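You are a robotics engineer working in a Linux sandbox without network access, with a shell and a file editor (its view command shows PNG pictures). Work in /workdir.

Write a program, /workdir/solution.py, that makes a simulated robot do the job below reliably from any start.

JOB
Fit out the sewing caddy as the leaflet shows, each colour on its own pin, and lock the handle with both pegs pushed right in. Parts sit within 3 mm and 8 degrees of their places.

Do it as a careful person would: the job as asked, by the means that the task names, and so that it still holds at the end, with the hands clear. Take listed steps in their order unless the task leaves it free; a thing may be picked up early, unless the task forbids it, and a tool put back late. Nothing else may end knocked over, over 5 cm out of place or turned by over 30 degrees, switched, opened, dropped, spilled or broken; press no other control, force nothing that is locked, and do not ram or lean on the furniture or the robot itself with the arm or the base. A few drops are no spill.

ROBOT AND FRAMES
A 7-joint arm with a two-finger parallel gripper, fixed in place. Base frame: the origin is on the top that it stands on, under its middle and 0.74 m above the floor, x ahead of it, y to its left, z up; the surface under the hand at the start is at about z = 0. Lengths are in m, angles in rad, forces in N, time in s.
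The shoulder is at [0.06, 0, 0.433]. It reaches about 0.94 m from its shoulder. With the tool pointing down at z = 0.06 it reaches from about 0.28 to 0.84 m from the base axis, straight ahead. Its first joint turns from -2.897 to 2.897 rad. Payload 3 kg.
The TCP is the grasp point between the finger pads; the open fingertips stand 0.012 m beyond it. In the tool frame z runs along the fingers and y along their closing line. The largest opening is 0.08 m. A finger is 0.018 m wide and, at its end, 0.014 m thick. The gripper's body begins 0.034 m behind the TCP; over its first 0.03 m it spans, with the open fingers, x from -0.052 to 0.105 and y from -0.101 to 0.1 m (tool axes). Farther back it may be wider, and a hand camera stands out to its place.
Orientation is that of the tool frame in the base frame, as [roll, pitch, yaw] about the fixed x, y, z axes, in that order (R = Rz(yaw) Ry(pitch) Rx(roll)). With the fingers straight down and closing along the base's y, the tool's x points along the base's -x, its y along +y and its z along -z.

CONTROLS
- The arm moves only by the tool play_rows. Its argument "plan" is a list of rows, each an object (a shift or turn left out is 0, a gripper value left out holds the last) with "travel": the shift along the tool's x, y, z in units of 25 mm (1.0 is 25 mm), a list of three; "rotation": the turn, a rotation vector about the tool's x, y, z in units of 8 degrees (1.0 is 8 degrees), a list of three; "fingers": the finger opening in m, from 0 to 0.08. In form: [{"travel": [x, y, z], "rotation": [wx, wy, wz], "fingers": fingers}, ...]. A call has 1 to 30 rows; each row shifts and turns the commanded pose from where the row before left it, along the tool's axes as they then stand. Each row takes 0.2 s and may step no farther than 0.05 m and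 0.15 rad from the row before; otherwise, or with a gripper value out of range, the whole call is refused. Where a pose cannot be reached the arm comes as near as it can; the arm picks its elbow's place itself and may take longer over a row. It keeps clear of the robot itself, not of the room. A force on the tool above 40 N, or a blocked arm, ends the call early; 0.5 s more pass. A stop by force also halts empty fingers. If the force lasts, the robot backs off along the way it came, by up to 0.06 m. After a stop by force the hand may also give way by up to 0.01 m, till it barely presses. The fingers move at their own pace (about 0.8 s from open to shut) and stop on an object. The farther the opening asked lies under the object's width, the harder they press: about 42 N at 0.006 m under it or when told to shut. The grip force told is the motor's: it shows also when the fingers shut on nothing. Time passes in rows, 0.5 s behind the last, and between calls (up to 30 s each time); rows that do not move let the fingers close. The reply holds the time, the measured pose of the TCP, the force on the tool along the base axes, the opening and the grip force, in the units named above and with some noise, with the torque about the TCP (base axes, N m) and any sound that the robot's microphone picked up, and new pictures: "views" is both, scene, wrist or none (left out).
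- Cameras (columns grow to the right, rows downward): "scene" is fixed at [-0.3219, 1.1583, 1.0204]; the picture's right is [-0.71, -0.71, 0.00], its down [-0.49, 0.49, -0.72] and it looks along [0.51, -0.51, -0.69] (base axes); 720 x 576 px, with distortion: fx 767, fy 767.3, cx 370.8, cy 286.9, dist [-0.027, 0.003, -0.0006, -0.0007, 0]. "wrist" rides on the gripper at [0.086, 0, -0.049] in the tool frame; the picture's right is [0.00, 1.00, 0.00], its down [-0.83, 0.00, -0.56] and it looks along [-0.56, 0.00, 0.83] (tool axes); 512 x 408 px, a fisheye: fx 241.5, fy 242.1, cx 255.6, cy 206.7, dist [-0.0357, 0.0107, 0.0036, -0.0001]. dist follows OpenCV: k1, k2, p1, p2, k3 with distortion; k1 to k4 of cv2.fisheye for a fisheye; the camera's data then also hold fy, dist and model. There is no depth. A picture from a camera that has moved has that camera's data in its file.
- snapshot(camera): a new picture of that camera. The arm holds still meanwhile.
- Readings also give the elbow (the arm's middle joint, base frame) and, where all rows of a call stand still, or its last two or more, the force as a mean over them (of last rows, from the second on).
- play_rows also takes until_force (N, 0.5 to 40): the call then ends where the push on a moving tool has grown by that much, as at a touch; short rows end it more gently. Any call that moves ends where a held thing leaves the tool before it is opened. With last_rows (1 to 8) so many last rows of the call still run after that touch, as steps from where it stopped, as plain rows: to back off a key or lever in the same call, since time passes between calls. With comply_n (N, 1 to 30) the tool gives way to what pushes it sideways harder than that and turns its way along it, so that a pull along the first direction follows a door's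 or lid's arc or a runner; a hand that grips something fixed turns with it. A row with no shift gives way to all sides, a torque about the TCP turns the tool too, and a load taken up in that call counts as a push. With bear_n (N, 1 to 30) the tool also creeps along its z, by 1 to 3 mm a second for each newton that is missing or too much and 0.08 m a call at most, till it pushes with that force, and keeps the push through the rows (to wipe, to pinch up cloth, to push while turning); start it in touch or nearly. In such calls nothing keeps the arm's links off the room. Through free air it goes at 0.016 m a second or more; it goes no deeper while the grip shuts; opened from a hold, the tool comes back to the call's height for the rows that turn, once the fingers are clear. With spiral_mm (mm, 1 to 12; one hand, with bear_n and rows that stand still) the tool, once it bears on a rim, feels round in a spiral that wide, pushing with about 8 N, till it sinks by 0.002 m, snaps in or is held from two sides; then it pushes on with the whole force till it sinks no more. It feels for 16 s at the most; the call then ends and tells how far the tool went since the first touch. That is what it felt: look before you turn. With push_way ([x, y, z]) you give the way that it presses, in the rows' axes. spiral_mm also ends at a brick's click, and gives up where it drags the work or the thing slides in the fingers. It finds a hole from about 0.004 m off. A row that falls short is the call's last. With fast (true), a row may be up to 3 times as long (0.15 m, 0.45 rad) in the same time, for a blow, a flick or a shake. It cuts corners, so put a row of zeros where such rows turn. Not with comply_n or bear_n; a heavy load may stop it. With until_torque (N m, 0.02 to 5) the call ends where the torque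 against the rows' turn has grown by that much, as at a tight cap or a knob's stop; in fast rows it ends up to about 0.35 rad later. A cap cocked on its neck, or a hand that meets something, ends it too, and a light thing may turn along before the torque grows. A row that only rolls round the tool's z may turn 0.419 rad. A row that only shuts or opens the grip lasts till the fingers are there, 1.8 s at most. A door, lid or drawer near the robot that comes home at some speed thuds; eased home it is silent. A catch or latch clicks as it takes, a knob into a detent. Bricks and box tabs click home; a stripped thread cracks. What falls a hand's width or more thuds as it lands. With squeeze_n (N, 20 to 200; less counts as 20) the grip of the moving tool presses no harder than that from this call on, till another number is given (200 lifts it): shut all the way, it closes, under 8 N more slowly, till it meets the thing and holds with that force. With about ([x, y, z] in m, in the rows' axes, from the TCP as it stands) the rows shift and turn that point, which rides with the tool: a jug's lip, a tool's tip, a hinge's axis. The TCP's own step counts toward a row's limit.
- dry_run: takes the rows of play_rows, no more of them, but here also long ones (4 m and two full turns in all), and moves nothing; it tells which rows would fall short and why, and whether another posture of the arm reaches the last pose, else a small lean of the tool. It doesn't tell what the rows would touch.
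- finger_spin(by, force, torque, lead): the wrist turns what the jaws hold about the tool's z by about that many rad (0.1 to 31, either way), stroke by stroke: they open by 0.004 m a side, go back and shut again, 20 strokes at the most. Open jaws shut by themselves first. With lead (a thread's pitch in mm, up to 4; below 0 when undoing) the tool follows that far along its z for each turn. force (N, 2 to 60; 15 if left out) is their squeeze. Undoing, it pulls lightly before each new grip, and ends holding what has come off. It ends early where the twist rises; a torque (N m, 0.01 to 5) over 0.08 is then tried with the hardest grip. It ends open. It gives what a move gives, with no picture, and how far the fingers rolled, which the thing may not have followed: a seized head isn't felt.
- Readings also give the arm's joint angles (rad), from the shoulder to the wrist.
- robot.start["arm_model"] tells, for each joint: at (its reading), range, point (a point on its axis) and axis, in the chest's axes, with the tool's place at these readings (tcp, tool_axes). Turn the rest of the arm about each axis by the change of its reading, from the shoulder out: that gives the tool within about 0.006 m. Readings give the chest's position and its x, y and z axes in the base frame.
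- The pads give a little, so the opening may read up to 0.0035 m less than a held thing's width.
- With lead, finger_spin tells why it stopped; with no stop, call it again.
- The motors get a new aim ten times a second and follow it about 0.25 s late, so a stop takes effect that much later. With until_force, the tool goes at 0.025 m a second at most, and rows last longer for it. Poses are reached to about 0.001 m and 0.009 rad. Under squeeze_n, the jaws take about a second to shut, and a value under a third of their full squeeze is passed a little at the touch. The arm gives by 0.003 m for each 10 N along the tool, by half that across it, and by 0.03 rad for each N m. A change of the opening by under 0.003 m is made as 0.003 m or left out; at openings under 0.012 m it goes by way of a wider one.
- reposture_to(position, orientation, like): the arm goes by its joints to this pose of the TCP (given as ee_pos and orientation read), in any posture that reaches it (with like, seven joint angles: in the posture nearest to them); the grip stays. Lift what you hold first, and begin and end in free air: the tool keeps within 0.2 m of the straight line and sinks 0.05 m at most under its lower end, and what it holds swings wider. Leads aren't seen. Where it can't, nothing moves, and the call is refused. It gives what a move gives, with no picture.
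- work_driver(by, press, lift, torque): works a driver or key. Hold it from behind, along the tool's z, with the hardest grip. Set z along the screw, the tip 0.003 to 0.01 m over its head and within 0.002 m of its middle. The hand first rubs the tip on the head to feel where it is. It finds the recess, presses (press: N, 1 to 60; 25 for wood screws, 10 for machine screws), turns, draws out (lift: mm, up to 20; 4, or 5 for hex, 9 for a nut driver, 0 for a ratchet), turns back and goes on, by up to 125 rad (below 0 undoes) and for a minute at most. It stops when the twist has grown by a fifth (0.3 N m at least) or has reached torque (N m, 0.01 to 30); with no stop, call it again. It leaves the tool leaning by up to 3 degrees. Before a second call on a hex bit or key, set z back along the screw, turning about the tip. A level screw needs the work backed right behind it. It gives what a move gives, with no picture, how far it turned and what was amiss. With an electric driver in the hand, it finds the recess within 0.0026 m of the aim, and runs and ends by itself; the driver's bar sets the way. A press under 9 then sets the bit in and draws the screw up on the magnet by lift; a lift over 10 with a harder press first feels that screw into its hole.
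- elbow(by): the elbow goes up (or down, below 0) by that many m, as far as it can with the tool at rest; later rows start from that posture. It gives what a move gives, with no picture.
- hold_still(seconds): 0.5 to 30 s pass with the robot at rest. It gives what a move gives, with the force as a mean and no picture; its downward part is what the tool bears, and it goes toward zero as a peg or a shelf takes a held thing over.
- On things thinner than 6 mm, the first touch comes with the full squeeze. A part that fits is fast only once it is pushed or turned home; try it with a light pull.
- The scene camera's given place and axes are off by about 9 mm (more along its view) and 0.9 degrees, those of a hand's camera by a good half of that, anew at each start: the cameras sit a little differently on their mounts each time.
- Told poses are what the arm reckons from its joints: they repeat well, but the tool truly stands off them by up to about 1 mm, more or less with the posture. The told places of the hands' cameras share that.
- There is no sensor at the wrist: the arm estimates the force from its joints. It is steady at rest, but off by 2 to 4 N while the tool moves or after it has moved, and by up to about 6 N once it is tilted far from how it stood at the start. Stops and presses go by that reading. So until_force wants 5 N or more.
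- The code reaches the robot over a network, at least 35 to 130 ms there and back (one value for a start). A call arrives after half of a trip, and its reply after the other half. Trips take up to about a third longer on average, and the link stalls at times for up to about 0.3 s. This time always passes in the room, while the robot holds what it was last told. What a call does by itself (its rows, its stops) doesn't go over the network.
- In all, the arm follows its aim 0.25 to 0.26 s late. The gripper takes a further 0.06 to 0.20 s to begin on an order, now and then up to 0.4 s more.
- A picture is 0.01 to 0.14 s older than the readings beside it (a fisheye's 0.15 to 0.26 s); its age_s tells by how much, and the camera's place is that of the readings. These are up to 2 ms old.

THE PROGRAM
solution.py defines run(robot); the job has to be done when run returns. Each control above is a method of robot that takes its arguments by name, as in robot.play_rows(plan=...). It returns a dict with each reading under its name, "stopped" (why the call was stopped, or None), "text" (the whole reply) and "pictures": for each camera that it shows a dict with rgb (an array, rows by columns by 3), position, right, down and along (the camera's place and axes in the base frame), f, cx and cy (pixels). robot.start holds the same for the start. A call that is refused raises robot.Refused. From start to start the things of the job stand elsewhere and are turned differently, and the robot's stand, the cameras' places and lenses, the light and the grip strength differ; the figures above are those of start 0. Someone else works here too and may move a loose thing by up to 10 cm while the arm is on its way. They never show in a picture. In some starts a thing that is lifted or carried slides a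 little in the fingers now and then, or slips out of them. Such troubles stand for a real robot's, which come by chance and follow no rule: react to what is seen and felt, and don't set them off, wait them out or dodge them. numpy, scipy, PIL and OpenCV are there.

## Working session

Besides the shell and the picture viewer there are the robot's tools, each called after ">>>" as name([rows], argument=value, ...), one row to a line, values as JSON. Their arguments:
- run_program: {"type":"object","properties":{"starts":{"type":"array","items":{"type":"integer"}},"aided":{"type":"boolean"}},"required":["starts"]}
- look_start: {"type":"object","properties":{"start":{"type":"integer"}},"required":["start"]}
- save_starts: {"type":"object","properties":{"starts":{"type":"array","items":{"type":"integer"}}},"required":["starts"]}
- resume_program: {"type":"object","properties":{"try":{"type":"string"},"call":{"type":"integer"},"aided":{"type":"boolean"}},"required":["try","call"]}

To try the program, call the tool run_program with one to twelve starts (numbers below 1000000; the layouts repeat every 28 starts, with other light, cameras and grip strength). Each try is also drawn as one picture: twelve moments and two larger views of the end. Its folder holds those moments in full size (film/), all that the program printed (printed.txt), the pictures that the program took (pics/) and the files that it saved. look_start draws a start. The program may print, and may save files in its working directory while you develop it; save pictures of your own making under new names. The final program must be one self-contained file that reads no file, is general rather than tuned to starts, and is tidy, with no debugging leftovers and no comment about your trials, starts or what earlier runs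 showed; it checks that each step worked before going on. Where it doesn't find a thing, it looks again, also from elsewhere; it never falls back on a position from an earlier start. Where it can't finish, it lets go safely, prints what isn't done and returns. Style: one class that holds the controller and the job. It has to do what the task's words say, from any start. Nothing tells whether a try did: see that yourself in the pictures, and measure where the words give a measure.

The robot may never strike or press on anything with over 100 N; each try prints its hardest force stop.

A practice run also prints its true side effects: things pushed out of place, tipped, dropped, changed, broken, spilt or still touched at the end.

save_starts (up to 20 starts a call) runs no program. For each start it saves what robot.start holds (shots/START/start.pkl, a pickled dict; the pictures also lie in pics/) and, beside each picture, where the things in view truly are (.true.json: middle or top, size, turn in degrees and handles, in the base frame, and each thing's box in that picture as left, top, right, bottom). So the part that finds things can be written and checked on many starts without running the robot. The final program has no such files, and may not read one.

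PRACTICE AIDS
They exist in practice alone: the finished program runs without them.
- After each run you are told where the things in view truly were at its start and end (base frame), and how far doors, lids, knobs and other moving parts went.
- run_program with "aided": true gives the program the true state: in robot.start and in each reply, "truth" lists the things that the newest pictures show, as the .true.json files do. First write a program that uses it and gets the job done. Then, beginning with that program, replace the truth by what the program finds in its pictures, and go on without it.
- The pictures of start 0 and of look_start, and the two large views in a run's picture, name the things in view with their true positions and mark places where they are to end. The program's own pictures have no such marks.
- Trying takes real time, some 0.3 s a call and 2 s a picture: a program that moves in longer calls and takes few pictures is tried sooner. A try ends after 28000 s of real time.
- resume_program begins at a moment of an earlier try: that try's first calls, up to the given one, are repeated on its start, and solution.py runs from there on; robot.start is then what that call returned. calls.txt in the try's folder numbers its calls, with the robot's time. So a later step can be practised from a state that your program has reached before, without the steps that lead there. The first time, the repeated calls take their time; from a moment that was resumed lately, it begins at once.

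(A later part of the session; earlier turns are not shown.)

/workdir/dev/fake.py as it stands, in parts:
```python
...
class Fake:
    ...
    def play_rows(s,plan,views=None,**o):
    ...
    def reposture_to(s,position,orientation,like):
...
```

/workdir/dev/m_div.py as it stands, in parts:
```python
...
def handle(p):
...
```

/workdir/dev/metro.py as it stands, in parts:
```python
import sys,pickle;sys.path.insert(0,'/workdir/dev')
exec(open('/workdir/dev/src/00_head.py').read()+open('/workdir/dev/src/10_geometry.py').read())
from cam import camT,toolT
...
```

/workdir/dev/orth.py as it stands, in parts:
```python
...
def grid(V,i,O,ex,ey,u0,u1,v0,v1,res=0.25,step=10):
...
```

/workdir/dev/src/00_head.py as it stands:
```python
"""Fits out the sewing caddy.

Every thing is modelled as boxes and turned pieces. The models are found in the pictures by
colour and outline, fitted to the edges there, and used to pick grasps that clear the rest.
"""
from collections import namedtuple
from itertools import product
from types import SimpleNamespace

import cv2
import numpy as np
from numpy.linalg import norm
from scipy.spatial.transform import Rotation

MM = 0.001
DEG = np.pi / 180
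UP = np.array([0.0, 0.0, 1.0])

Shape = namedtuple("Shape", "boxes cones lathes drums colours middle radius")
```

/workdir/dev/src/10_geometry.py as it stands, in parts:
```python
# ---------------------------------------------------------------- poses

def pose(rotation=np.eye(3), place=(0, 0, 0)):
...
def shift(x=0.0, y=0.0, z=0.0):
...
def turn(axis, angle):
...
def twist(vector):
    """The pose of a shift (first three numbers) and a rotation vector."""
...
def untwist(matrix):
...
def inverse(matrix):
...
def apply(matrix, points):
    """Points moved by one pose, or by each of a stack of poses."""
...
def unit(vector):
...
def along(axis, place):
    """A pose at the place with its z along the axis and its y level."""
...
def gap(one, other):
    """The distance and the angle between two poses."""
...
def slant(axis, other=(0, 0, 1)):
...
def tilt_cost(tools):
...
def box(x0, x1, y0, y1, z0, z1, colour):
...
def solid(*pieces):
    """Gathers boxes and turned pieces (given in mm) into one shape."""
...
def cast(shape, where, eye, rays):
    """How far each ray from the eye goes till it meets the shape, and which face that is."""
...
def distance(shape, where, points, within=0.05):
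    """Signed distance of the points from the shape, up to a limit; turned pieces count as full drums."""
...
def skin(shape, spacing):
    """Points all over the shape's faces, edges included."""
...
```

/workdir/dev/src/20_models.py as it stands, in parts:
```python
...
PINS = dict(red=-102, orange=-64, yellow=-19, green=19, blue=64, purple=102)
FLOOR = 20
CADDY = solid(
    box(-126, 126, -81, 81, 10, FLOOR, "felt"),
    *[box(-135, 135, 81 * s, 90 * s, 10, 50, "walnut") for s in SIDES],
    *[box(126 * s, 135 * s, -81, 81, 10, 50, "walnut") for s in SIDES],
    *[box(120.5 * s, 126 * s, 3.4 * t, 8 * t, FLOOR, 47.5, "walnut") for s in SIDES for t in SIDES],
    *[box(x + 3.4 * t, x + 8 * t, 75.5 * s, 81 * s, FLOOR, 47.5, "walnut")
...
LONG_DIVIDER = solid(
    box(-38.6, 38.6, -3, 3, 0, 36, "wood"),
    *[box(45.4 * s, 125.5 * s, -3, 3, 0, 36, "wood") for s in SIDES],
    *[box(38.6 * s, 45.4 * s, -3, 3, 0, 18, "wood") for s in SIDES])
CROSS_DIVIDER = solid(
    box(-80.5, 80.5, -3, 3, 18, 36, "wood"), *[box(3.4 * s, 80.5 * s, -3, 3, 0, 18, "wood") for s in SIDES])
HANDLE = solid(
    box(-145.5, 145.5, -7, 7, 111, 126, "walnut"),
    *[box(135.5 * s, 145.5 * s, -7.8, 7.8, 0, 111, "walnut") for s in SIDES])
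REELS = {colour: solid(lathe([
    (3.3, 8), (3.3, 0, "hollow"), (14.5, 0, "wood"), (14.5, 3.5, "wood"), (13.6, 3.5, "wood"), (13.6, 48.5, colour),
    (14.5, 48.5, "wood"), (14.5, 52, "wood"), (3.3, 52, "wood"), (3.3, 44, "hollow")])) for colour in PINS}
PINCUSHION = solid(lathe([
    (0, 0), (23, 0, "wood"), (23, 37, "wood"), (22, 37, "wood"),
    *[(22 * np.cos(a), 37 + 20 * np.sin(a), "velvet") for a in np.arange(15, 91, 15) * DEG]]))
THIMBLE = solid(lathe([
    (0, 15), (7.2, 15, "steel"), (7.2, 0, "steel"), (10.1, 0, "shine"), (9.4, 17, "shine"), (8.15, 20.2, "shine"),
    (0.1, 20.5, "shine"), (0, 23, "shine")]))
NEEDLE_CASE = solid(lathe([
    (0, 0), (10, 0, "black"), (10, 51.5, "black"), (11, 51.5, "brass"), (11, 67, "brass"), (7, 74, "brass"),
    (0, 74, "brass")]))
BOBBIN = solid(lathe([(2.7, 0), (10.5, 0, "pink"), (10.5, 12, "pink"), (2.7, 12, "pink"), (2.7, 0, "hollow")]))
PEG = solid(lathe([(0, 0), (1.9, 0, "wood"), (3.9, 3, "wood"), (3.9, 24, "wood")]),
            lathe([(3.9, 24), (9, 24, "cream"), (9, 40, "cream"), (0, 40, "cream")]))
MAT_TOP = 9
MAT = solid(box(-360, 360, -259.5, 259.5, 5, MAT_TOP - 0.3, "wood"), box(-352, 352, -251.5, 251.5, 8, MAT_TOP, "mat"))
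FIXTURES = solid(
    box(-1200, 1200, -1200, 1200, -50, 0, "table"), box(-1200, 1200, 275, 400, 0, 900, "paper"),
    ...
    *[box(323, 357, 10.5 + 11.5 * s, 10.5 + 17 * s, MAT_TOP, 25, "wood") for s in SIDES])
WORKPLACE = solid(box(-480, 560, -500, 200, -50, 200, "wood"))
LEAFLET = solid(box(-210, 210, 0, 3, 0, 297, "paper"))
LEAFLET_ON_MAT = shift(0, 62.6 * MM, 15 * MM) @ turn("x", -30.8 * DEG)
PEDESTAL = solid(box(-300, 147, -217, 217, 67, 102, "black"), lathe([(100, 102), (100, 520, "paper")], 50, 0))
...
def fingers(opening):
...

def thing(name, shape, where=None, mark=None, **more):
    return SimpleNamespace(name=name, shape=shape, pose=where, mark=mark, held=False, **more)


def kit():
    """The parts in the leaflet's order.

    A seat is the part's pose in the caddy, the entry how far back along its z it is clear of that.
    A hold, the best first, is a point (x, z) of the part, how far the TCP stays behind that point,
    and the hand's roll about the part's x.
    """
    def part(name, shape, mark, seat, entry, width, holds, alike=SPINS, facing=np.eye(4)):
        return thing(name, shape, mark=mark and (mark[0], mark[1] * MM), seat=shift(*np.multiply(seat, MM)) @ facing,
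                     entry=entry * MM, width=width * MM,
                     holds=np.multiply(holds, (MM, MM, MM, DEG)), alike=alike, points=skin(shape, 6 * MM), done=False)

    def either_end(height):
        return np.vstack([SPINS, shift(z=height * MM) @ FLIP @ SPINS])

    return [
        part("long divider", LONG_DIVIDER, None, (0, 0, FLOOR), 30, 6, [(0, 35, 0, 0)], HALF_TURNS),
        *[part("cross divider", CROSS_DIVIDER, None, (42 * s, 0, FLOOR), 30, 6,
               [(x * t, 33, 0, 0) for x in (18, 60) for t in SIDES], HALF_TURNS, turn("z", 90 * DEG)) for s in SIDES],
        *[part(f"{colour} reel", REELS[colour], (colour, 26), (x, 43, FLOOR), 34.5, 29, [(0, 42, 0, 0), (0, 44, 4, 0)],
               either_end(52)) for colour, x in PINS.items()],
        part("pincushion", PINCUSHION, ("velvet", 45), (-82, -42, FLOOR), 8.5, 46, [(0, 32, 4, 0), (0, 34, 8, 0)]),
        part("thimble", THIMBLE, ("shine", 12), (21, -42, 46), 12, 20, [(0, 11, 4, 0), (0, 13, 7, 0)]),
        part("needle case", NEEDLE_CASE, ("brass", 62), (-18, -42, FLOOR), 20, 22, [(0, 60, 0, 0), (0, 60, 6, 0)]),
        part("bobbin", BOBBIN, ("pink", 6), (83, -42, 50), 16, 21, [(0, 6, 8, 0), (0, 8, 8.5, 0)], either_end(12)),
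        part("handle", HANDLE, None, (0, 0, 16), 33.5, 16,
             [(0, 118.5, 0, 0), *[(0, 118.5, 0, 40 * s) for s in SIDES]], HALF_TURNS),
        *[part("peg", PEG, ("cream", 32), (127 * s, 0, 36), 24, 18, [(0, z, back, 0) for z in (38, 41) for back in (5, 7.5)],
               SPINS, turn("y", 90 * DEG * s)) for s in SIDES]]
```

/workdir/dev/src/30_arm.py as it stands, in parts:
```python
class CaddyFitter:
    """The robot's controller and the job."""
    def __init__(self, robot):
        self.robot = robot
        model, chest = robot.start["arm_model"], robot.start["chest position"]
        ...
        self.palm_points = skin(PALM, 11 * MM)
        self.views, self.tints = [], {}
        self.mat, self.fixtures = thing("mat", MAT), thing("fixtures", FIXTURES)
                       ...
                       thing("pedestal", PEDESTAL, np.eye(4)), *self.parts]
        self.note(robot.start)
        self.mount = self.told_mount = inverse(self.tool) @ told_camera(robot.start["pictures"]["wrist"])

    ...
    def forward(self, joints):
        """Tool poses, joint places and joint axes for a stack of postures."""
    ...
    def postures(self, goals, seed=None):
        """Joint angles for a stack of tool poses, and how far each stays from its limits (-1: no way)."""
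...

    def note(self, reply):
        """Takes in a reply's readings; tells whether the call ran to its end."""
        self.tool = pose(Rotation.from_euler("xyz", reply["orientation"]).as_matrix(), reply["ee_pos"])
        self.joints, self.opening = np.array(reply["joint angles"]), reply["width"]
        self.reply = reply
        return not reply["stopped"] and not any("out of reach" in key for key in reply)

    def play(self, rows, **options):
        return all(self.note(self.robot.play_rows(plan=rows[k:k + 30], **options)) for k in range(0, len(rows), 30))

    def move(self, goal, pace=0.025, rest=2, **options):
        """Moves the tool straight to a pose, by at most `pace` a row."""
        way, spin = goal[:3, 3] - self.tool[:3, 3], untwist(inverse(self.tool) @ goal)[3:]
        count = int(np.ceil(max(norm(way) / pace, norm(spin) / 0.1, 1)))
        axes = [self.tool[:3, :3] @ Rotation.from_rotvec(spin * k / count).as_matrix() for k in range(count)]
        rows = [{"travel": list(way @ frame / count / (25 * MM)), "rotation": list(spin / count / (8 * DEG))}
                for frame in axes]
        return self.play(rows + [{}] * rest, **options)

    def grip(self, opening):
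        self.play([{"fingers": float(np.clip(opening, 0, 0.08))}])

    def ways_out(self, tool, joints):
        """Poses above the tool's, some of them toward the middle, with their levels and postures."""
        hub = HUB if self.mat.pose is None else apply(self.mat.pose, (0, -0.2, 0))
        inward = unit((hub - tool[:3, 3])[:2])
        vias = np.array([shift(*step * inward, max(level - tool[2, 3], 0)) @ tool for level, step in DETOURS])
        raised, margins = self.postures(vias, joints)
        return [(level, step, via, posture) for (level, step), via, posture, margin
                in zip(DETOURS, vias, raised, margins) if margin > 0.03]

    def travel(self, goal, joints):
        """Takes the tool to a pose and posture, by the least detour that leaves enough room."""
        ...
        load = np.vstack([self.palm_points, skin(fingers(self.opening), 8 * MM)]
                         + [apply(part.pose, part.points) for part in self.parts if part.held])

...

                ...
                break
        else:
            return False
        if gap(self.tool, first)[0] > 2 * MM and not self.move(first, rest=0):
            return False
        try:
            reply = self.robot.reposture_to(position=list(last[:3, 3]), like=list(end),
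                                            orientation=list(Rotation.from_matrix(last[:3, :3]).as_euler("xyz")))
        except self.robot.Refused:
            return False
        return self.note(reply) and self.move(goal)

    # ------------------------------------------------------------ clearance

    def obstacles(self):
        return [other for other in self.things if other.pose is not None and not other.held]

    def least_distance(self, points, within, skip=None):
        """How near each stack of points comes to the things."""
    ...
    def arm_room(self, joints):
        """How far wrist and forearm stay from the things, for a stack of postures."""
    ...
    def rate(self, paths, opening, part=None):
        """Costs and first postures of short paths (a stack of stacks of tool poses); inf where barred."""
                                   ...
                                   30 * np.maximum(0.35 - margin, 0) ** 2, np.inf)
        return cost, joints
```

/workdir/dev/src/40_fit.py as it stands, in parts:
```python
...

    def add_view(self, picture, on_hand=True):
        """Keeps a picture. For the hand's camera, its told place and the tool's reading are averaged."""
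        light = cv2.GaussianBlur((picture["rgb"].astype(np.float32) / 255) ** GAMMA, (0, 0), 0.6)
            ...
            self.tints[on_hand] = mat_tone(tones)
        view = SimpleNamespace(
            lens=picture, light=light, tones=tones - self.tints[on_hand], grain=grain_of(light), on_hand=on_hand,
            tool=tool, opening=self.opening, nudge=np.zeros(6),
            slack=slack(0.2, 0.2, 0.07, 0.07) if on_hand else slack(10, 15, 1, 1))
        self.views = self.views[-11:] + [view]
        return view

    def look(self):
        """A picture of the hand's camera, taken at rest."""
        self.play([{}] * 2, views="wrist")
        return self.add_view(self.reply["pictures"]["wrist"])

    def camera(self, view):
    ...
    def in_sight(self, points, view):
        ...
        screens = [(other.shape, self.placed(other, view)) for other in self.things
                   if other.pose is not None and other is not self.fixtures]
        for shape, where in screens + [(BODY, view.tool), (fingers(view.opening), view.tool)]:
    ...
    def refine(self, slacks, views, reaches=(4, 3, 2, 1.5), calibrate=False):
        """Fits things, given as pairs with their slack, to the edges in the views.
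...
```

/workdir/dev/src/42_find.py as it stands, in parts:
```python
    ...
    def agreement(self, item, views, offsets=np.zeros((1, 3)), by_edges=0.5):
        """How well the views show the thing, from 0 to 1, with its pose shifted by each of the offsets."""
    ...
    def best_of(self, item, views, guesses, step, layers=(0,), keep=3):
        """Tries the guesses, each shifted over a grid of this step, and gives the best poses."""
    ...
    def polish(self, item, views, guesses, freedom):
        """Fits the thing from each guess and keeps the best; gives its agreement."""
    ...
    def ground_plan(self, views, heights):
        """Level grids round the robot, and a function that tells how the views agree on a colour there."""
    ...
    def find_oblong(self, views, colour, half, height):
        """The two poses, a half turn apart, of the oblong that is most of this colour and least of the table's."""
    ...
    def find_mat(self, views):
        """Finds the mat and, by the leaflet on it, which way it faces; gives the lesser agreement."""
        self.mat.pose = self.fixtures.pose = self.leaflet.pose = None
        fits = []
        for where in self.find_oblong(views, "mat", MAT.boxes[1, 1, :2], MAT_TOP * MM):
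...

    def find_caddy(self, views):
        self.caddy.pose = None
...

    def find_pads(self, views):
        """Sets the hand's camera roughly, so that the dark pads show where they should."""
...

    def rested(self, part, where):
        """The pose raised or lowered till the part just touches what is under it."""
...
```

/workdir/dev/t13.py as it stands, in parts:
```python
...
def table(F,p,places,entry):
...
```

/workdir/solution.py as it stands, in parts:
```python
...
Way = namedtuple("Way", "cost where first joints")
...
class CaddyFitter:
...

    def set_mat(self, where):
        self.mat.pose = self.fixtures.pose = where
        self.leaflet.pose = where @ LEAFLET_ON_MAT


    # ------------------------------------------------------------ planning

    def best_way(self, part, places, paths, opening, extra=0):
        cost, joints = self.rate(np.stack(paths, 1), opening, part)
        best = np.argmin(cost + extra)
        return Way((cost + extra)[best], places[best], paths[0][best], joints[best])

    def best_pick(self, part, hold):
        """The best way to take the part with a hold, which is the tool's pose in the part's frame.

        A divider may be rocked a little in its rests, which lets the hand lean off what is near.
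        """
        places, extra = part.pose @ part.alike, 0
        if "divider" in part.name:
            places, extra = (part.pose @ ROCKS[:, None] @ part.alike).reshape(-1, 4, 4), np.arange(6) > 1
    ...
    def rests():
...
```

View /workdir/pics/a.png

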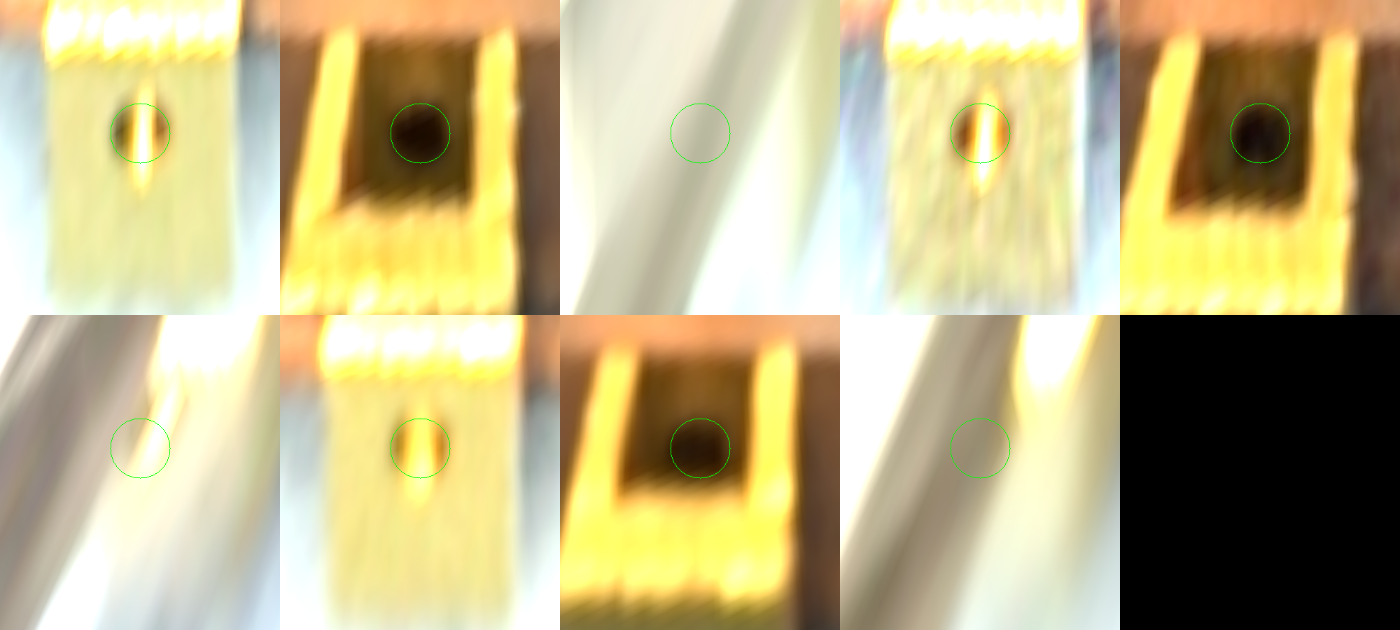

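```bash
cd /workdir/dev
cp -r src src_old1
python - <<'EOF'
p='src/20_models.py';s=open(p).read()
s=s.replace('''    box(-145.5, 145.5, -7, 7, 111, 126, "walnut"),
''','''    box(-145.2, 145.2, -7.5, 7.5, 111, 125, "walnut"),
''')
a=s.index("FIXTURES = ");b=s.index("WORKPLACE")
s=s[:a]+'''TABLE = solid(box(-1200, 1200, -1200, 1200, -50, 0, "table"), box(-1200, 1200, 275, 400, 0, 900, "paper"))
RESTS = solid(
    *[box(224 * s, 242 * s, -218, -192, MAT_TOP, 17, "wood") for s in SIDES],
    *[box(206 * s, 217 * s, -213, -197, MAT_TOP, 22, "wood") for s in SIDES],
    *[box(x - 7, x + 7, 7, 24, MAT_TOP, 17, "wood") for x in (-93, 93)],
    *[box(x - 8.5, x + 8.5, y - 7, y + 7, MAT_TOP, 17, "wood") for x in (-215, -275) for y in (-100, 12)],
    *[box(-352, -324, y - 12, y + 12, MAT_TOP, 27, "wood") for y in (-230, 51)],
    *[box(340 + 11.5 * s, 340 + 17 * s, -6.5, 27.5, MAT_TOP, 25, "wood") for s in SIDES],
    *[box(323, 357, 10.5 + 11.5 * s, 10.5 + 17 * s, MAT_TOP, 25, "wood") for s in SIDES])
'''+s[b:]
a=s.index("def thing(")
s=s[:a]+'''def thing(name, shape, where=None, mark=None, **more):
    return SimpleNamespace(name=name, shape=shape, pose=where, mark=mark, held=False, **more)


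def kit():
    """The parts in the leaflet's order.

    A mark is the colour that a small part is known by, and how high on the part that is; a long
    part has a rest on the mat instead. A seat is the part's pose in the caddy, the entry how far
    back along its z it is clear of that. A hold, the best first, is a point (x, z) of the part,
    how far the TCP stays behind that point, and the hand's roll about the part's x.
    """
    def at(x, y, z, axis="z", angle=0):
        return shift(x * MM, y * MM, z * MM) @ turn(axis, angle * DEG)

    def part(name, shape, seat, entry, width, holds, mark=None, rest=None, flips=False):
        alike = SPINS if mark else HALF_TURNS
        return thing(
            name, shape, mark=mark, rest=rest, seat=seat, entry=entry * MM, width=width * MM,
            holds=np.multiply(holds, (MM, MM, MM, DEG)), points=skin(shape, 6 * MM), last=None, sure=False, fitted=None,
            alike=np.vstack([alike, shift(*2 * shape.middle) @ FLIP @ alike]) if flips else alike)

    return [
        part("long divider", LONG_DIVIDER, at(0, 0, FLOOR), 30, 6, [(0, 35, 0, 0)], rest=at(0, 15.5, MAT_TOP)),
        *[part("cross divider", CROSS_DIVIDER, at(42 * s, 0, FLOOR, "z", 90), 30, 6,
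               [(x * t, 33, 0, 0) for x in (18, 60) for t in SIDES], rest=at(30 * s - 245, -44.5, MAT_TOP, "z", 90))
          for s in SIDES],
        *[part(f"{colour} reel", REELS[colour], at(x, 43, FLOOR), 34.5, 29, [(0, 42, 0, 0), (0, 44, 4, 0)],
               (colour, 26), flips=True) for colour, x in PINS.items()],
        part("pincushion", PINCUSHION, at(-82, -42, FLOOR), 8.5, 46, [(0, 32, 4, 0), (0, 34, 8, 0)], ("velvet", 45)),
        part("thimble", THIMBLE, at(21, -42, 46), 12, 20, [(0, 11, 4, 0), (0, 13, 7, 0)], ("shine", 12)),
        part("needle case", NEEDLE_CASE, at(-18, -42, FLOOR), 20, 22, [(0, 60, 0, 0), (0, 60, 6, 0)], ("brass", 62)),
        part("bobbin", BOBBIN, at(83, -42, 50), 16, 21, [(0, 6, 8, 0), (0, 8, 8.5, 0)], ("pink", 6), flips=True),
        part("handle", HANDLE, at(0, 0, 16), 33.5, 16,
             [(70, 118, 0, 0), (0, 118, 0, 0), *[(0, 118, 0, 40 * s) for s in SIDES]],
             rest=at(-338, -89.5, MAT_TOP, "z", 90)),
        *[part("peg", PEG, at(127 * s, 0, 36, "y", 90 * s), 24, 18,
               [(0, z, back, 0) for z in (38, 41) for back in (5, 7.5)], ("cream", 32)) for s in SIDES]]


'''
open(p,'w').write(s)

p='src/30_arm.py';s=open(p).read()
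a=s.index("        self.views, self.tints");b=s.index("        self.note(robot.start)")
s=s[:a]+'''        self.mat, self.table, self.rests = thing("mat", MAT), thing("table", TABLE), thing("rests", RESTS)
        self.leaflet, self.caddy = thing("leaflet", LEAFLET), thing("caddy", CADDY)
        self.parts = kit()
        self.things = [self.mat, self.table, self.rests, self.leaflet, self.caddy,
                       thing("pedestal", PEDESTAL, np.eye(4)), *self.parts]
        self.tints, self.dice, self.whim = {}, np.random.default_rng(0), 0
'''+s[b:]
a=s.index("    def note(");b=s.index("    def ways_out")
s=s[:a]+'''    def note(self, reply):
        """Takes in a reply's readings; tells whether the call ran to its end."""
        self.tool = pose(Rotation.from_euler("xyz", reply["orientation"]).as_matrix(), reply["ee_pos"])
        self.joints, self.opening, self.reply = np.array(reply["joint angles"]), reply["width"], reply
        for part in self.in_hand():
            if self.opening < 1.2 * MM or "left the tool" in (reply["stopped"] or ""):
                self.let_go(part)
                self.lose(part, "slipped out of the fingers")
        return not reply["stopped"] and not any("out of reach" in key for key in reply)

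    def play(self, rows, **options):
        return all(self.note(self.robot.play_rows(plan=rows[k:k + 30], **options)) for k in range(0, len(rows), 30))

    def feel(self, goal, pace, rest=2, **options):
        """Moves the tool straight toward a pose, by at most `pace` a row; tells whether it got there."""
        way, spin = goal[:3, 3] - self.tool[:3, 3], untwist(inverse(self.tool) @ goal)[3:]
        count = int(np.ceil(max(norm(way) / pace, norm(spin) / 0.1, 1)))
        axes = [self.tool[:3, :3] @ Rotation.from_rotvec(spin * k / count).as_matrix() for k in range(count)]
        rows = [{"travel": list(way @ frame / count / (25 * MM)), "rotation": list(spin / count / (8 * DEG))}
                for frame in axes]
        return self.play(rows + [{}] * rest, **options)

    def move(self, goal, pace=0.025, rest=2, **options):
        require(self.feel(goal, pace, rest, **options), "the arm was held up")

    def grip(self, opening):
        self.play([{"fingers": float(np.clip(opening, 0, 0.08))}])

'''+s[b:]
s=s.replace('''        else:
            return False
        if gap(self.tool, first)[0] > 2 * MM and not self.move(first, rest=0):
            return False
''','''        else:
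            raise RuntimeError("there is no clear way for the arm")
        if gap(self.tool, first)[0] > 2 * MM:
            self.move(first, rest=0)
''')
s=s.replace('''        except self.robot.Refused:
            return False
        return self.note(reply) and self.move(goal)
''','''        except self.robot.Refused as refusal:
            raise RuntimeError("the arm cannot take up that posture") from refusal
        require(self.note(reply), "the arm was held up")
        self.move(goal)
''')
s=s.replace("for part in self.parts if part.held])","for part in self.in_hand()])")
s=s.replace('''    def obstacles(self):''','''    def in_hand(self):
        return [part for part in self.parts if part.held]

    def obstacles(self):''')
s=s.replace('''        return cost, joints''','''        return cost + self.whim * self.dice.random(len(cost)), joints''')
open(p,'w').write(s)

p='src/10_geometry.py';s=open(p).read()
s=s.replace('''# ---------------------------------------------------------------- poses
''','''def require(condition, otherwise):
    if not condition:
        raise RuntimeError(otherwise)


# ---------------------------------------------------------------- poses
''')
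open(p,'w').write(s)

p='src/40_fit.py';s=open(p).read()
s=s.replace("        view = SimpleNamespace(\n","        return SimpleNamespace(\n").replace("        self.views = self.views[-11:] + [view]\n        return view\n","")
s=s.replace("def add_view","def view_of").replace("self.add_view","self.view_of").replace("Keeps a picture.","Prepares a picture.")
s=s.replace("other is not self.fixtures]","other is not self.table and other is not self.rests]")
open(p,'w').write(s)
EOF
sed -i 's/add_view/view_of/g' *.py
cat > src/15_consts.py <<'EOF'
# ---------------------------------------------------------------- settings

def slack(across, up, tilt, spin):
    """How far a fit may move a thing (mm and degrees), along and about the axes that it is told in."""
    return np.array([across * MM, across * MM, up * MM, tilt * DEG, tilt * DEG, spin * DEG])


SIDES = (1, -1)
SPINS = np.array([turn("z", angle) for angle in np.arange(0, 360, 15) * DEG])
HALF_TURNS = SPINS[::12]
FLIP = turn("x", np.pi)

STRETCHED_ELBOW = 0.47
WRIST_RADIUS = 0.062
HUB = np.array([0.4, 0, 0])
DETOURS = list(product(np.arange(0.09, 0.37, 0.03), (0, 0.05, 0.15)))
ROOM = 22 * MM

GAMMA = 1.6
GAZE = shift(0.086, 0, -0.048) @ turn("y", -20 * DEG)
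DISC = 1.15 * np.array([(x, y, 0) for x, y in product(np.linspace(-1, 1, 21), repeat=2) if np.hypot(x, y) < 1.01])
CELL = 6 * MM
GROUND = np.arange(-0.4, 1.2, CELL), np.arange(-1.1, 1.1, CELL)
ATTITUDES = [UP, -UP, *SPINS[:, :3, 0], *(SPINS[::3] @ turn("y", 35 * DEG))[:, :3, 2]]
SEEN, SURE = 0.22, 0.42
FIXED = slack(1e-3, 1e-3, 1e-3, 1e-3)
LOOSE = slack(3, 1.5, 10, 10)
RESTING = slack(1, 0.3, 0.3, 1)
STEADY = slack(1.5, 0.3, 0.15, 0.5)
IN_HAND = np.array([1 * MM, 0.4 * MM, 1 * MM, 0.3 * DEG, 1.5 * DEG, 0.3 * DEG])

# What is looked at on the mat (mm), from how far (mm), from which side and how far off the vertical (degrees).
TOUR = [((-280, -130), 270, 0, 25), ((-260, -150), 250, -90, 20), ((-30, -140), 240, 180, 20),
        ((0, -140), 250, -90, 20), ((0, -140), 240, 70, 12), ((30, -140), 240, 0, 20), ((200, -270), 250, 135, 10),
        ((290, -100), 260, 180, 25), ((290, -90), 260, -90, 20), ((340, -110), 230, 60, 15)]
TOUR_OPENINGS = [0.08, 0.08, 0.05, 0.03, 0.015, 0.065, 0.08, 0.08, 0.08, 0.08]

ATTEMPTS = 9
PLAY = 10 * MM
HOVER = 65 * MM
LEANS = np.array([0, 10, 20, 30, 40, 45, 50, 60, 70, 80, 90]) * DEG
ROCKS = np.array([shift(z=4 * MM) @ turn("x", angle * DEG) @ shift(z=-4 * MM) for angle in (0, 6.5, -6.5)])
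SPOTS = np.array([shift(x * MM, y * MM, 9 * MM) for x in range(-320, 321, 20) for y in range(-225, 40, 20)])
PROBES = np.array([(0, 0), (0, 0), (1.3, 0), (-1.3, 0), (0, 1.2), (0, -1.2), (2.6, 0), (-2.6, 0)]) * MM


EOF
sed -i '/^SIDES = (1, -1)$/d' src/20_models.py
sed -i 's/^Shape = namedtuple.*/&\nWay = namedtuple("Way", "cost where first joints")/' src/00_head.py
python - <<'EOF'
p='/workdir/dev/src/42_find.py';s=open(p).read()
s=s.replace("        self.mat.pose = self.fixtures.pose = self.leaflet.pose = None\n","        self.set_mat(None)\n")
a=s.index("    def rested(")
s=s[:a]
a=s.index("    def find_caddy(");b=s.index("    def find_pads(")
s=s[:a]+'''    def set_mat(self, where):
        self.mat.pose = self.table.pose = self.rests.pose = where
        self.leaflet.pose = None if where is None else where @ LEAFLET_ON_MAT

    def find_caddy(self, views):
        self.caddy.pose = None
        self.follow_caddy()
        places = self.find_oblong(views, "felt", CADDY.boxes[0, 1, :2], (MAT_TOP + FLOOR) * MM)
        guesses = [shift(z=7.5 * MM) @ place @ turn("z", k * DEG) for place in places for k in (-3, 0, 3)]
        if self.polish(self.caddy, views, self.best_of(self.caddy, views, guesses, 3 * MM), slack(5, 3, 2, 3)) < SEEN:
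            self.caddy.pose = None
        self.follow_caddy()

    def follow_caddy(self):
        for part in self.parts:
            if part.fitted is not None:
                part.pose = None if self.caddy.pose is None else self.caddy.pose @ part.fitted

'''+s[b:]+'''    def ground(self, points):
        """How high the table, the mat, its rests or the caddy are at these points."""
        eye = points.mean(0) + 3 * UP
        rays = unit(points - eye)
        return eye[2] + rays[:, 2] * np.min([cast(item.shape, item.pose, eye, rays)[0]
                                             for item in (self.table, self.mat, self.rests, self.caddy)], 0)

    def rested(self, part, axis, place):
        """The pose of a small part with its axis that way, its mark over the place and its foot on the ground."""
        where = along(axis, place - part.mark[1] * MM * axis)
        return shift(z=self.ground(place[None])[0] - apply(where, part.points)[:, 2].min()) @ where

    def blobs(self, part, grid, votes):
        """The places where a small part's colour shows most as a patch of its size, clear of known things."""
        votes, size = cv2.GaussianBlur(votes(part.mark[0]), (0, 0), 0.7), round(part.shape.radius / CELL) + 1
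        ring = cv2.circle(np.zeros((2 * size + 1,) * 2, np.uint8), (size, size), size, 1)
        votes, places = (votes - 0.85 * cv2.dilate(votes, ring)).ravel(), grid.reshape(-1, 3)
        columns = places + np.arange(0.012, 0.1, 0.015)[:, None, None] * UP
        for other in self.obstacles():
            if other.shape not in (TABLE, MAT, RESTS, CADDY):
                votes[distance(other.shape, other.pose, columns, 0.01).min(0) < 4 * MM] = 0
        for _ in range(5):
            best = votes.argmax()
            yield places[best], votes[best]
            votes[norm(places - places[best], axis=1) < 18 * MM] = 0

    def fit_small(self, part, views, place):
        """Fits a small part in any attitude that it could keep at this place; gives its agreement."""
        level = np.ptp(self.ground(place + part.shape.radius * SPINS[:, :3, 0])) < 2 * MM
        guesses = [self.rested(part, axis, place) for axis in ATTITUDES[:2 + len(SPINS) if level else None]]
        fits = []
        for guess in self.best_of(part, views, guesses, 2.5 * MM, (-1.5, 0, 1.5), keep=4):
            score, axis = self.polish(part, views, [guess], LOOSE), part.pose[:3, 2]
            if abs(axis[2]) > np.cos((30 if level else 6) * DEG):
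                middle = apply(part.pose, (0, 0, part.mark[1] * MM))
                score = self.polish(part, views, [self.rested(part, UP * np.sign(axis[2]), middle)], RESTING)
            elif abs(axis[2]) > 0.25:
                score *= 0.6 if level else 0.9
            fits.append((score, part.pose))
        score, part.pose = max(fits, key=lambda fit: fit[0])
        return score

    def find_small(self, part, views, plan):
        fits = []
        for place, strength in self.blobs(part, *plan):
            if fits and (fits[-1][0] > SURE or strength < 0.25 * fits[0][2]):
                break
            fits.append((self.fit_small(part, views, place), part.pose, strength))
        part.fits = fits
        score, part.pose, _ = max(fits, key=lambda fit: fit[0] * max(fit[2], 0) ** 0.2)
        return score

    def find_long(self, part, views):
        """Finds a divider or the handle where it last was or, at first, in its rest."""
        guess = self.mat.pose @ part.rest if part.last is None else part.last
        guesses = self.best_of(part, views, [guess @ turn("z", k * DEG) for k in (-4, -2, 0, 2, 4)], 2.5 * MM, keep=2)
        return self.polish(part, views, guesses, slack(2, 0.5, 1, 2))

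    def find_parts(self, parts, views):
        """Finds these parts in the views; those that don't show are left without a pose."""
        for part in parts:
            part.pose = None
        plan = self.ground_plan(views, np.array([12, 25, 45, 70]) * MM)
        for part in sorted(parts, key=lambda part: -part.shape.radius):
            part.score = score = self.find_small(part, views, plan) if part.mark else self.find_long(part, views)
            part.sure = score > SURE and abs(part.pose[2, 2]) > 0.99 and part.shape is not THIMBLE
            part.pose, part.last = (part.pose, part.pose) if score > SEEN else (None, part.last)

    def track(self, item, view, ways, freedom):
        """Refits a thing that may have slid a little along these ways; gives its agreement."""
        offsets = np.array(list(product(range(-5, 6), repeat=len(ways)))) @ ways * 2 * MM
        scores = self.agreement(item, [view], offsets @ view.tool[:3, :3].T if item.held else offsets)
        if scores.max() > 1.3 * scores[norm(offsets, axis=1) < 2.1 * MM].max():
            item.pose = shift(*offsets[scores.argmax()]) @ item.pose
        self.refine([(item, freedom)], [view], (5, 3, 2, 1.5))
        return self.agreement(item, [view])[0]

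'''
s=s.replace("if other.shape not in (TABLE, MAT, RESTS, CADDY):","if other.name not in (\"table\", \"mat\", \"rests\", \"caddy\"):")
open(p,'w').write(s)
EOF
cat > src/45_look.py <<'EOF'
    # ------------------------------------------------------------ looking round

    def look_at(self, target, away, side, slope):
        """A list of one picture of the point, from that side of the mat; empty if the hand can't get there."""
        ray = (self.mat.pose @ turn("z", side * DEG) @ turn("y", slope * DEG))[:3, 2]
        goals = along(-ray, target + away * ray) @ SPINS @ inverse(GAZE)
        cost, joints = self.rate(goals[:, None], self.opening)
        cost += 0.15 * np.abs(joints - self.joints).max(1)
        for best in np.argsort(cost)[:3]:
            if np.isfinite(cost[best]) and (route := self.route(goals[best], joints[best])):
                self.follow(route)
                return [self.look()]
        return []

    def look_round(self, target, away):
        return [view for side in (-45, 45, 135, 225)
                for view in self.look_at(target, away, side, 30) or self.look_at(target, away + 0.03, side, 10)]

    def tour(self):
        """Pictures of the whole workplace; the fingers' changing gap helps to place the camera."""
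        views = []
        for ((x, y), away, side, slope), opening in zip(TOUR, TOUR_OPENINGS):
            if abs(opening - self.opening) > 5 * MM:
                self.grip(opening)
            views += self.look_at(apply(self.mat.pose, (x * MM, y * MM, 0.02)), away * MM, side, slope)
        require(len(views) > 3, "the hand cannot get round the mat")
        return views

    def locate_mat(self):
        """Finds the mat in the scene's picture, with the arm moved aside if need be."""
        picture = self.robot.start["pictures"]["scene"]
        for aside in (0.25, -0.25, 0, None):
            self.tints.clear()
            if self.find_mat([self.view_of(picture, on_hand=False)]) > 0.12:
                return
            self.set_mat(None)
            require(aside is not None, "the mat is not to be seen")
            goal = shift(*HUB) @ shift(0, aside, 0.4) @ turn("y", np.pi)
            self.travel(goal, self.postures(goal[None])[0][0])
            picture = self.robot.snapshot(camera="scene")["pictures"]["scene"]

    def survey(self):
        """Finds the mat, the caddy and the parts, and learns how the hand's camera sits."""
        self.locate_mat()
        for part in self.parts:
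            part.pose = None if part.mark else self.mat.pose @ part.rest
        views = self.tour()
        self.find_pads(views)
        require(self.find_mat(views) > 0.12, "the mat is not to be seen from the hand")
        guesses = [self.mat.pose @ turn("z", k * DEG) for k in (-1, 0, 1)]
        self.polish(self.mat, views, self.best_of(self.mat, views, guesses, 3 * MM, keep=1), slack(5, 0.3, 0.1, 1))
        self.set_mat(self.mat.pose)
        self.find_caddy(views)
        require(self.caddy.pose is not None, "the caddy is not to be seen")
        self.refine([(self.caddy, slack(3, 2, 2, 1))], views, (4, 3, 2, 1.5), calibrate=True)
        self.find_parts(self.parts, views)

    def lose(self, part, why):
        part.last, part.pose, part.sure = part.pose, None, False
        raise RuntimeError(f"the {part.name} {why}")

    def search(self, part):
        """Looks closely round a part's last place, and all over if it isn't there."""
        if part.last is not None:
            self.grip(0.08)
            target = apply(part.last, part.shape.middle) * (1, 1, 0) + 0.02 * UP
            self.find_parts([part], self.look_round(target, 0.14 + part.shape.radius if part.pose is not None else 0.22))
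        if part.pose is None:
            self.find_parts([part], self.tour())
        require(part.pose is not None, f"the {part.name} is not to be seen")

    def check_caddy(self, view):
        """Refits the caddy, or finds it anew if it has been moved."""
        last = self.caddy.pose
        if self.track(self.caddy, view, np.eye(3)[:2], STEADY) < SEEN:
            self.find_caddy(self.look_round(last[:3, 3], 0.33))
            self.caddy.pose = last if self.caddy.pose is None else self.caddy.pose
            self.follow_caddy()
            raise RuntimeError("the caddy was not where it had been")
        self.follow_caddy()

EOF
python - <<'EOF'
p='/workdir/dev/src/30_arm.py';s=open(p).read()
a=s.index("    def travel(");b=s.index("    # ------------------------------------------------------------ clearance")
s=s[:a]+'''    def route(self, goal, joints):
        """The least detour to a pose and posture that leaves enough room, or None."""
        load = np.vstack([self.palm_points, skin(fingers(self.opening), 8 * MM)]
                         + [apply(part.pose, part.points) for part in self.in_hand()])

        def leads_clear(end, via):
            room = self.least_distance(apply(np.linspace(end, via, 8), load), 8 * MM)
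            return room.min() > room[0] - 2 * MM

        routes = product(self.ways_out(self.tool, self.joints), self.ways_out(goal, joints))
        routes = sorted(((out, back) for out, back in routes if out[0] == back[0]),
                        key=lambda route: route[0][0] + route[0][1] + route[1][1])
        for (_, _, first, start), (_, _, last, end) in routes:
            swing = np.linspace(start, end, 25)
            if (self.arm_room(swing).min() > ROOM and leads_clear(self.tool, first) and leads_clear(goal, last)
                    and self.least_distance(apply(self.forward(swing)[0], load), 2 * ROOM).min() > ROOM):
                return first, last, end, goal
        return None

    def follow(self, route):
        first, last, joints, goal = route
        if gap(self.tool, first)[0] > 2 * MM:
            self.move(first, rest=0)
        try:
            reply = self.robot.reposture_to(position=list(last[:3, 3]), like=list(joints),
                                            orientation=list(Rotation.from_matrix(last[:3, :3]).as_euler("xyz")))
        except self.robot.Refused as refusal:
            raise RuntimeError("the arm cannot take up that posture") from refusal
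        require(self.note(reply), "the arm was held up")
        self.move(goal)

    def travel(self, goal, joints):
        route = self.route(goal, joints)
        require(route, "there is no clear way for the arm")
        self.follow(route)

'''+s[b:]
open(p,'w').write(s)
EOF
cat > src/50_plan.py <<'EOF'
    # ------------------------------------------------------------ planning

    def best_way(self, part, places, paths, opening, extra=0):
        cost, joints = self.rate(np.stack(paths, 1), opening, part)
        best = np.argmin(cost + extra)
        return Way((cost + extra)[best], places[best], paths[0][best], joints[best])

    def best_pick(self, part, hold):
        """The best way to take the part with a hold, which is the tool's pose in the part's frame.

        A divider may be rocked a little in its rests, which lets the hand lean off what is near.
        """
        places, extra = part.pose @ part.alike, 0
        if "divider" in part.name:
            places, extra = (part.pose @ ROCKS[:, None] @ part.alike).reshape(-1, 4, 4), np.arange(6) > 1
        goals = places @ hold
        backs = [goals @ shift(z=-HOVER * share) for share in (1, 0.5, 0.2)]
        return self.best_way(part, places, [*backs, shift(z=0.04) @ goals, goals], part.width + PLAY, extra)

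    def best_place(self, part, hold, places, entry, opening=None):
        """The best of the places to bring the part to, coming along its z from beyond the entry."""
        goals = places @ hold
        backs = [places @ shift(z=back) @ hold for back in (entry + 12 * MM, entry / 2)]
        return self.best_way(part, places, [*backs, shift(z=0.04) @ backs[0], goals @ shift(z=-0.03), goals],
                             part.width + PLAY / 2 if opening is None else opening)

    def plan(self, part, places, entry):
        """The hold that best serves both to take the part and to bring it to one of the places."""
        holds = [(0.4 * rank, shift(x, 0, z) @ turn("x", roll) @ turn("y", lean) @ FLIP @ shift(z=-back))
                 for rank, (x, z, back, roll) in enumerate(part.holds) for lean in np.union1d(LEANS, -LEANS)]
        floors = [cost + tilt_cost(part.pose @ part.alike @ hold).min() + tilt_cost(places @ hold).min()
                  for cost, hold in holds]
        least, best = np.inf, None
        for k in np.argsort(floors):
            if floors[k] + 0.3 >= least:
                break
            cost, hold = holds[k]
            pick = self.best_pick(part, hold)
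            if cost + pick.cost < least:
                cost += pick.cost + self.best_place(part, hold, places, entry).cost
                if cost < least:
                    least, best = cost, (hold, pick)
        self.least = least
        return best

    def seats(self, part):
        """The poses that the part is to be brought to. A peg stops short, for the hand to clear the handle."""
        return self.caddy.pose @ part.seat @ shift(z=10 * MM * (part.shape is PEG)) @ part.alike[:len(SPINS)]

    def free_places(self, part, stands):
        """Poses on the mat in one of these attitudes, where the part is most out of the way."""
        stands = np.array([shift(z=-apply(stand, part.points)[:, 2].min()) @ stand for stand in stands])
        headings = SPINS[:1] if part.mark else SPINS[:12:2]
        spots = (self.mat.pose @ SPOTS[:, None] @ headings).reshape(-1, 4, 4)
        points = apply(spots, part.points[::len(part.points) // 60])
        on_mat = distance(MAT, self.mat.pose, points * (1, 1, 0) + 7 * MM * UP).max(1) < 0
        merit = np.where(on_mat, 0, -np.inf)
        for other in self.obstacles():
            if other is not part and other is not self.mat and other is not self.table:
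                ample = 0.03 if other is self.rests or other is self.leaflet else 0.13
                room = distance(other.shape, other.pose, points, ample).min(1)
                merit -= np.where(room > 6 * MM, (1 - room / ample) ** 2 * ample, np.inf)
        best = [k for k in np.argsort(-merit)[:40:4] if np.isfinite(merit[k])]
        require(best, f"there is no room to put the {part.name} down")
        turns = SPINS[::2] if part.mark else HALF_TURNS
        return (spots[best, None, None] @ turns[:, None] @ stands).reshape(-1, 4, 4)

EOF
cat > src/60_hand.py <<'EOF'
    # ------------------------------------------------------------ handling

    def take(self, part, hold, pick):
        """Picks the part up, after a last look at it."""
        variant = inverse(part.pose) @ pick.where
        self.grip(part.width + PLAY + 6 * MM * (abs(hold[2, 1]) > 0.1))
        self.travel(pick.first, pick.joints)
        if self.track(part, self.look(), np.eye(3)[:2], RESTING) < SEEN:
            self.lose(part, "is not where it had been")
        goal = part.pose @ variant @ hold
        self.move(goal @ shift(z=-HOVER / 2), rest=1)
        if not self.feel(goal, 2 * MM, until_force=8) and gap(self.tool, goal)[0] > 3 * MM:
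            self.lose(part, "cannot be got at")
        self.grip(0)
        if not -4.5 * MM < self.opening - part.width < 7 * MM:
            self.lose(part, "did not come between the fingers")
        part.pose = twist(untwist(inverse(self.tool) @ goal) * (1, 0, 1, 0, 1, 0)) @ inverse(hold)
        part.held = True
        self.move(shift(z=25 * MM) @ self.tool, pace=3 * MM, rest=0)

    def let_go(self, part):
        part.pose, part.held = self.tool @ part.pose, False

    def release(self, part):
        self.let_go(part)
        self.grip(self.opening + PLAY / 2 + 2 * MM)
        self.move(self.tool @ shift(z=-40 * MM), pace=4 * MM)

    def check_hold(self, part, view):
        require(self.track(part, view, np.eye(3)[::2], IN_HAND) > SEEN, f"the {part.name} sits badly in the fingers")

    def insert(self, part):
        """Carries the part to its seat and puts it in, feeling round if it meets a rim."""
        way = self.best_place(part, inverse(part.pose), self.seats(part), part.entry)
        require(np.isfinite(way.cost), f"the hand cannot bring the {part.name} to its seat")
        self.travel(way.first, way.joints)
        seat = inverse(self.caddy.pose) @ way.where
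        entry = part.entry - (inverse(part.seat) @ seat)[2, 3]

        def goal(back, aside=(0, 0)):
            return self.caddy.pose @ seat @ shift(*aside, back) @ inverse(part.pose)

        for aside in [None, *PROBES]:
            view = self.look()
            self.check_caddy(view)
            self.check_hold(part, view)
            if aside is None:
                self.move(goal(entry + 4 * MM), pace=2 * MM)
                continue
            self.move(goal(entry + 3 * MM, aside), pace=2 * MM)
            self.feel(goal(-1 * MM, aside), 1.5 * MM, until_force=8)
            if (inverse(self.caddy.pose @ seat) @ self.tool @ part.pose)[2, 3] < max(entry - 8 * MM, entry / 2):
                return self.release(part)
            self.move(goal(entry + 4 * MM, aside), pace=2 * MM)
        raise RuntimeError(f"the {part.name} does not go in")

    def set_down(self, part, places):
        """Stands the held part at one of the places."""
        way = self.best_place(part, inverse(part.pose), places, 5 * MM)
        require(np.isfinite(way.cost), f"the hand cannot put the {part.name} down")
        self.travel(shift(z=20 * MM) @ way.where @ inverse(part.pose), way.joints)
        self.track(part, self.look(), np.eye(3)[::2], IN_HAND)
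        goal = way.where @ inverse(part.pose)
        self.move(shift(z=8 * MM) @ goal, pace=3 * MM)
        self.feel(shift(z=-1.5 * MM) @ goal, 1 * MM, until_force=6)
        self.release(part)
        part.pose = part.last = way.where
        part.sure = False

    def press(self, part):
        """Pushes a part that has started in its seat home, with the shut fingertips."""
        seats, top = self.caddy.pose @ part.seat @ SPINS, part.points[:, 2].max()
        holds = [shift(z=top) @ turn("y", lean) @ FLIP @ shift(8 * MM * np.sign(lean), 0, -11 * MM)
                 for lean in np.union1d(LEANS, -LEANS)]
        back = self.off_seat(part)[1]
        way, hold = min(((self.best_place(part, hold, seats, back, 0), hold) for hold in holds),
                        key=lambda pair: pair[0].cost)
        require(np.isfinite(way.cost), f"the fingers cannot get behind the {part.name}")
        self.grip(0)
        self.travel(way.first, way.joints)
        self.move(way.where @ shift(z=back + 4 * MM) @ hold, pace=3 * MM)
        self.feel(way.where @ shift(z=-2.5 * MM) @ hold, 1 * MM, until_force=15)
        self.move(way.first, pace=3 * MM)
        self.grip(0.06)
        self.move(self.tool @ shift(z=-30 * MM))

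    def off_seat(self, part):
        """How far the part's middle is beside its seat and back from it, and how far it is tilted."""
        where = inverse(self.caddy.pose @ part.seat) @ part.pose
        offset = apply(where, part.shape.middle) - part.shape.middle
        tilt = min(slant(axis) for axis in (where @ part.alike)[:, :3, 2])
        return norm(offset[:2]), offset[2], tilt if part.mark else max(tilt, np.arccos(min(abs(where[0, 0]), 1)))

    def check_seat(self, part):
        """Measures how the part that was just let go sits."""
        view = self.look()
        self.check_caddy(view)
        seat = self.caddy.pose @ part.seat
        part.pose = seat @ part.alike[np.argmin([gap(seat @ other, part.pose)[1] for other in part.alike])]
        axis = seat[:3, 2]
        part.pose = shift(*axis * 4 * MM) @ part.pose
        freedom = np.r_[0.4 * MM + 3 * MM * np.abs(axis), [2 * DEG] * 3]
        offsets = np.arange(-4, part.entry / MM)[:, None] * MM * axis
        part.pose = shift(*offsets[self.agreement(part, [view], offsets).argmax()]) @ part.pose
        if self.polish(part, [view], [part.pose], freedom) < SEEN:
            self.lose(part, "is not in its seat")

EOF
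cat > src/70_job.py <<'EOF'
    # ------------------------------------------------------------ the job

    def shift_aside(self, part, stands):
        """Moves a part to a free place, in one of these attitudes; tells whether there was a way."""
        places = self.free_places(part, stands)
        plan = self.plan(part, places, 5 * MM)
        if plan:
            self.take(part, *plan)
            self.set_down(part, places)
        return bool(plan)

    def make_way(self, part):
        """Moves off the one loose part that keeps the hand from this one."""
        loose = [other for other in self.parts if other is not part and other.fitted is None and other.pose is not None]
        for other in sorted(loose, key=lambda other: gap(other.pose, part.pose)[0] - other.shape.radius)[:3]:
            where, other.pose = other.pose, None
            helps = self.plan(part, self.seats(part), part.entry)
            other.pose = where
            if helps and self.shift_aside(other, [np.eye(4)]):
                self.search(other)
                return True
        return False

    def turn_over(self, part):
        """Stands a small part up, or nearly; one that is upside down is laid on its side first."""
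        tilt = slant(part.pose[:3, 2])
        return bool(part.mark) and any(
            self.shift_aside(part, [turn("y", angle * DEG * side) for side in SIDES])
            for angle in (0, 10, 18, 90) if angle * DEG < tilt - 30 * DEG)

    def advance(self, part):
        """Does the next thing that the part needs; tells whether it then is home."""
        if not part.sure:
            self.search(part)
            part.sure = True
        beside, back, tilt = self.off_seat(part)
        if beside > 3 * MM or tilt > 8 * DEG or back > part.entry - 2 * MM:
            plan = self.plan(part, self.seats(part), part.entry)
            if not plan:
                require(self.turn_over(part) or self.make_way(part), f"there is no way to grasp the {part.name}")
                return False
            self.take(part, *plan)
            self.insert(part)
        else:
            self.press(part)
        self.check_seat(part)
        beside, back, tilt = self.off_seat(part)
        return beside < 2.5 * MM and back < (1 if part.shape is PEG else 1.8) * MM and tilt < 6 * DEG

    def recover(self):
        """Gets the hand free after a mishap, putting down what it holds."""
        for part in self.in_hand():
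            self.set_down(part, self.free_places(part, [np.eye(4)]))
        if self.tool[2, 3] < 0.15:
            self.grip(self.opening + PLAY)
            self.feel(self.tool @ shift(z=-40 * MM), 4 * MM)

    def install(self, part):
        """Gets one part into its seat, starting afresh after each mishap."""
        self.whim = 0
        for _ in range(ATTEMPTS):
            try:
                if self.advance(part):
                    part.fitted = inverse(self.caddy.pose) @ part.pose
                    return True
            except RuntimeError as mishap:
                print(f"{part.name}: {mishap}")
                self.whim += 0.7
                self.recover()
        return False

    def run(self):
        self.survey()
        for part in self.parts:
            if not self.install(part):
                break


def run(robot):
    CaddyFitter(robot).run()
EOF
./mk.sh; python -m pyflakes ../solution.py 2>&1 | head
```

```text
1308 ../solution.py
python3.13: No module named pyflakes
```

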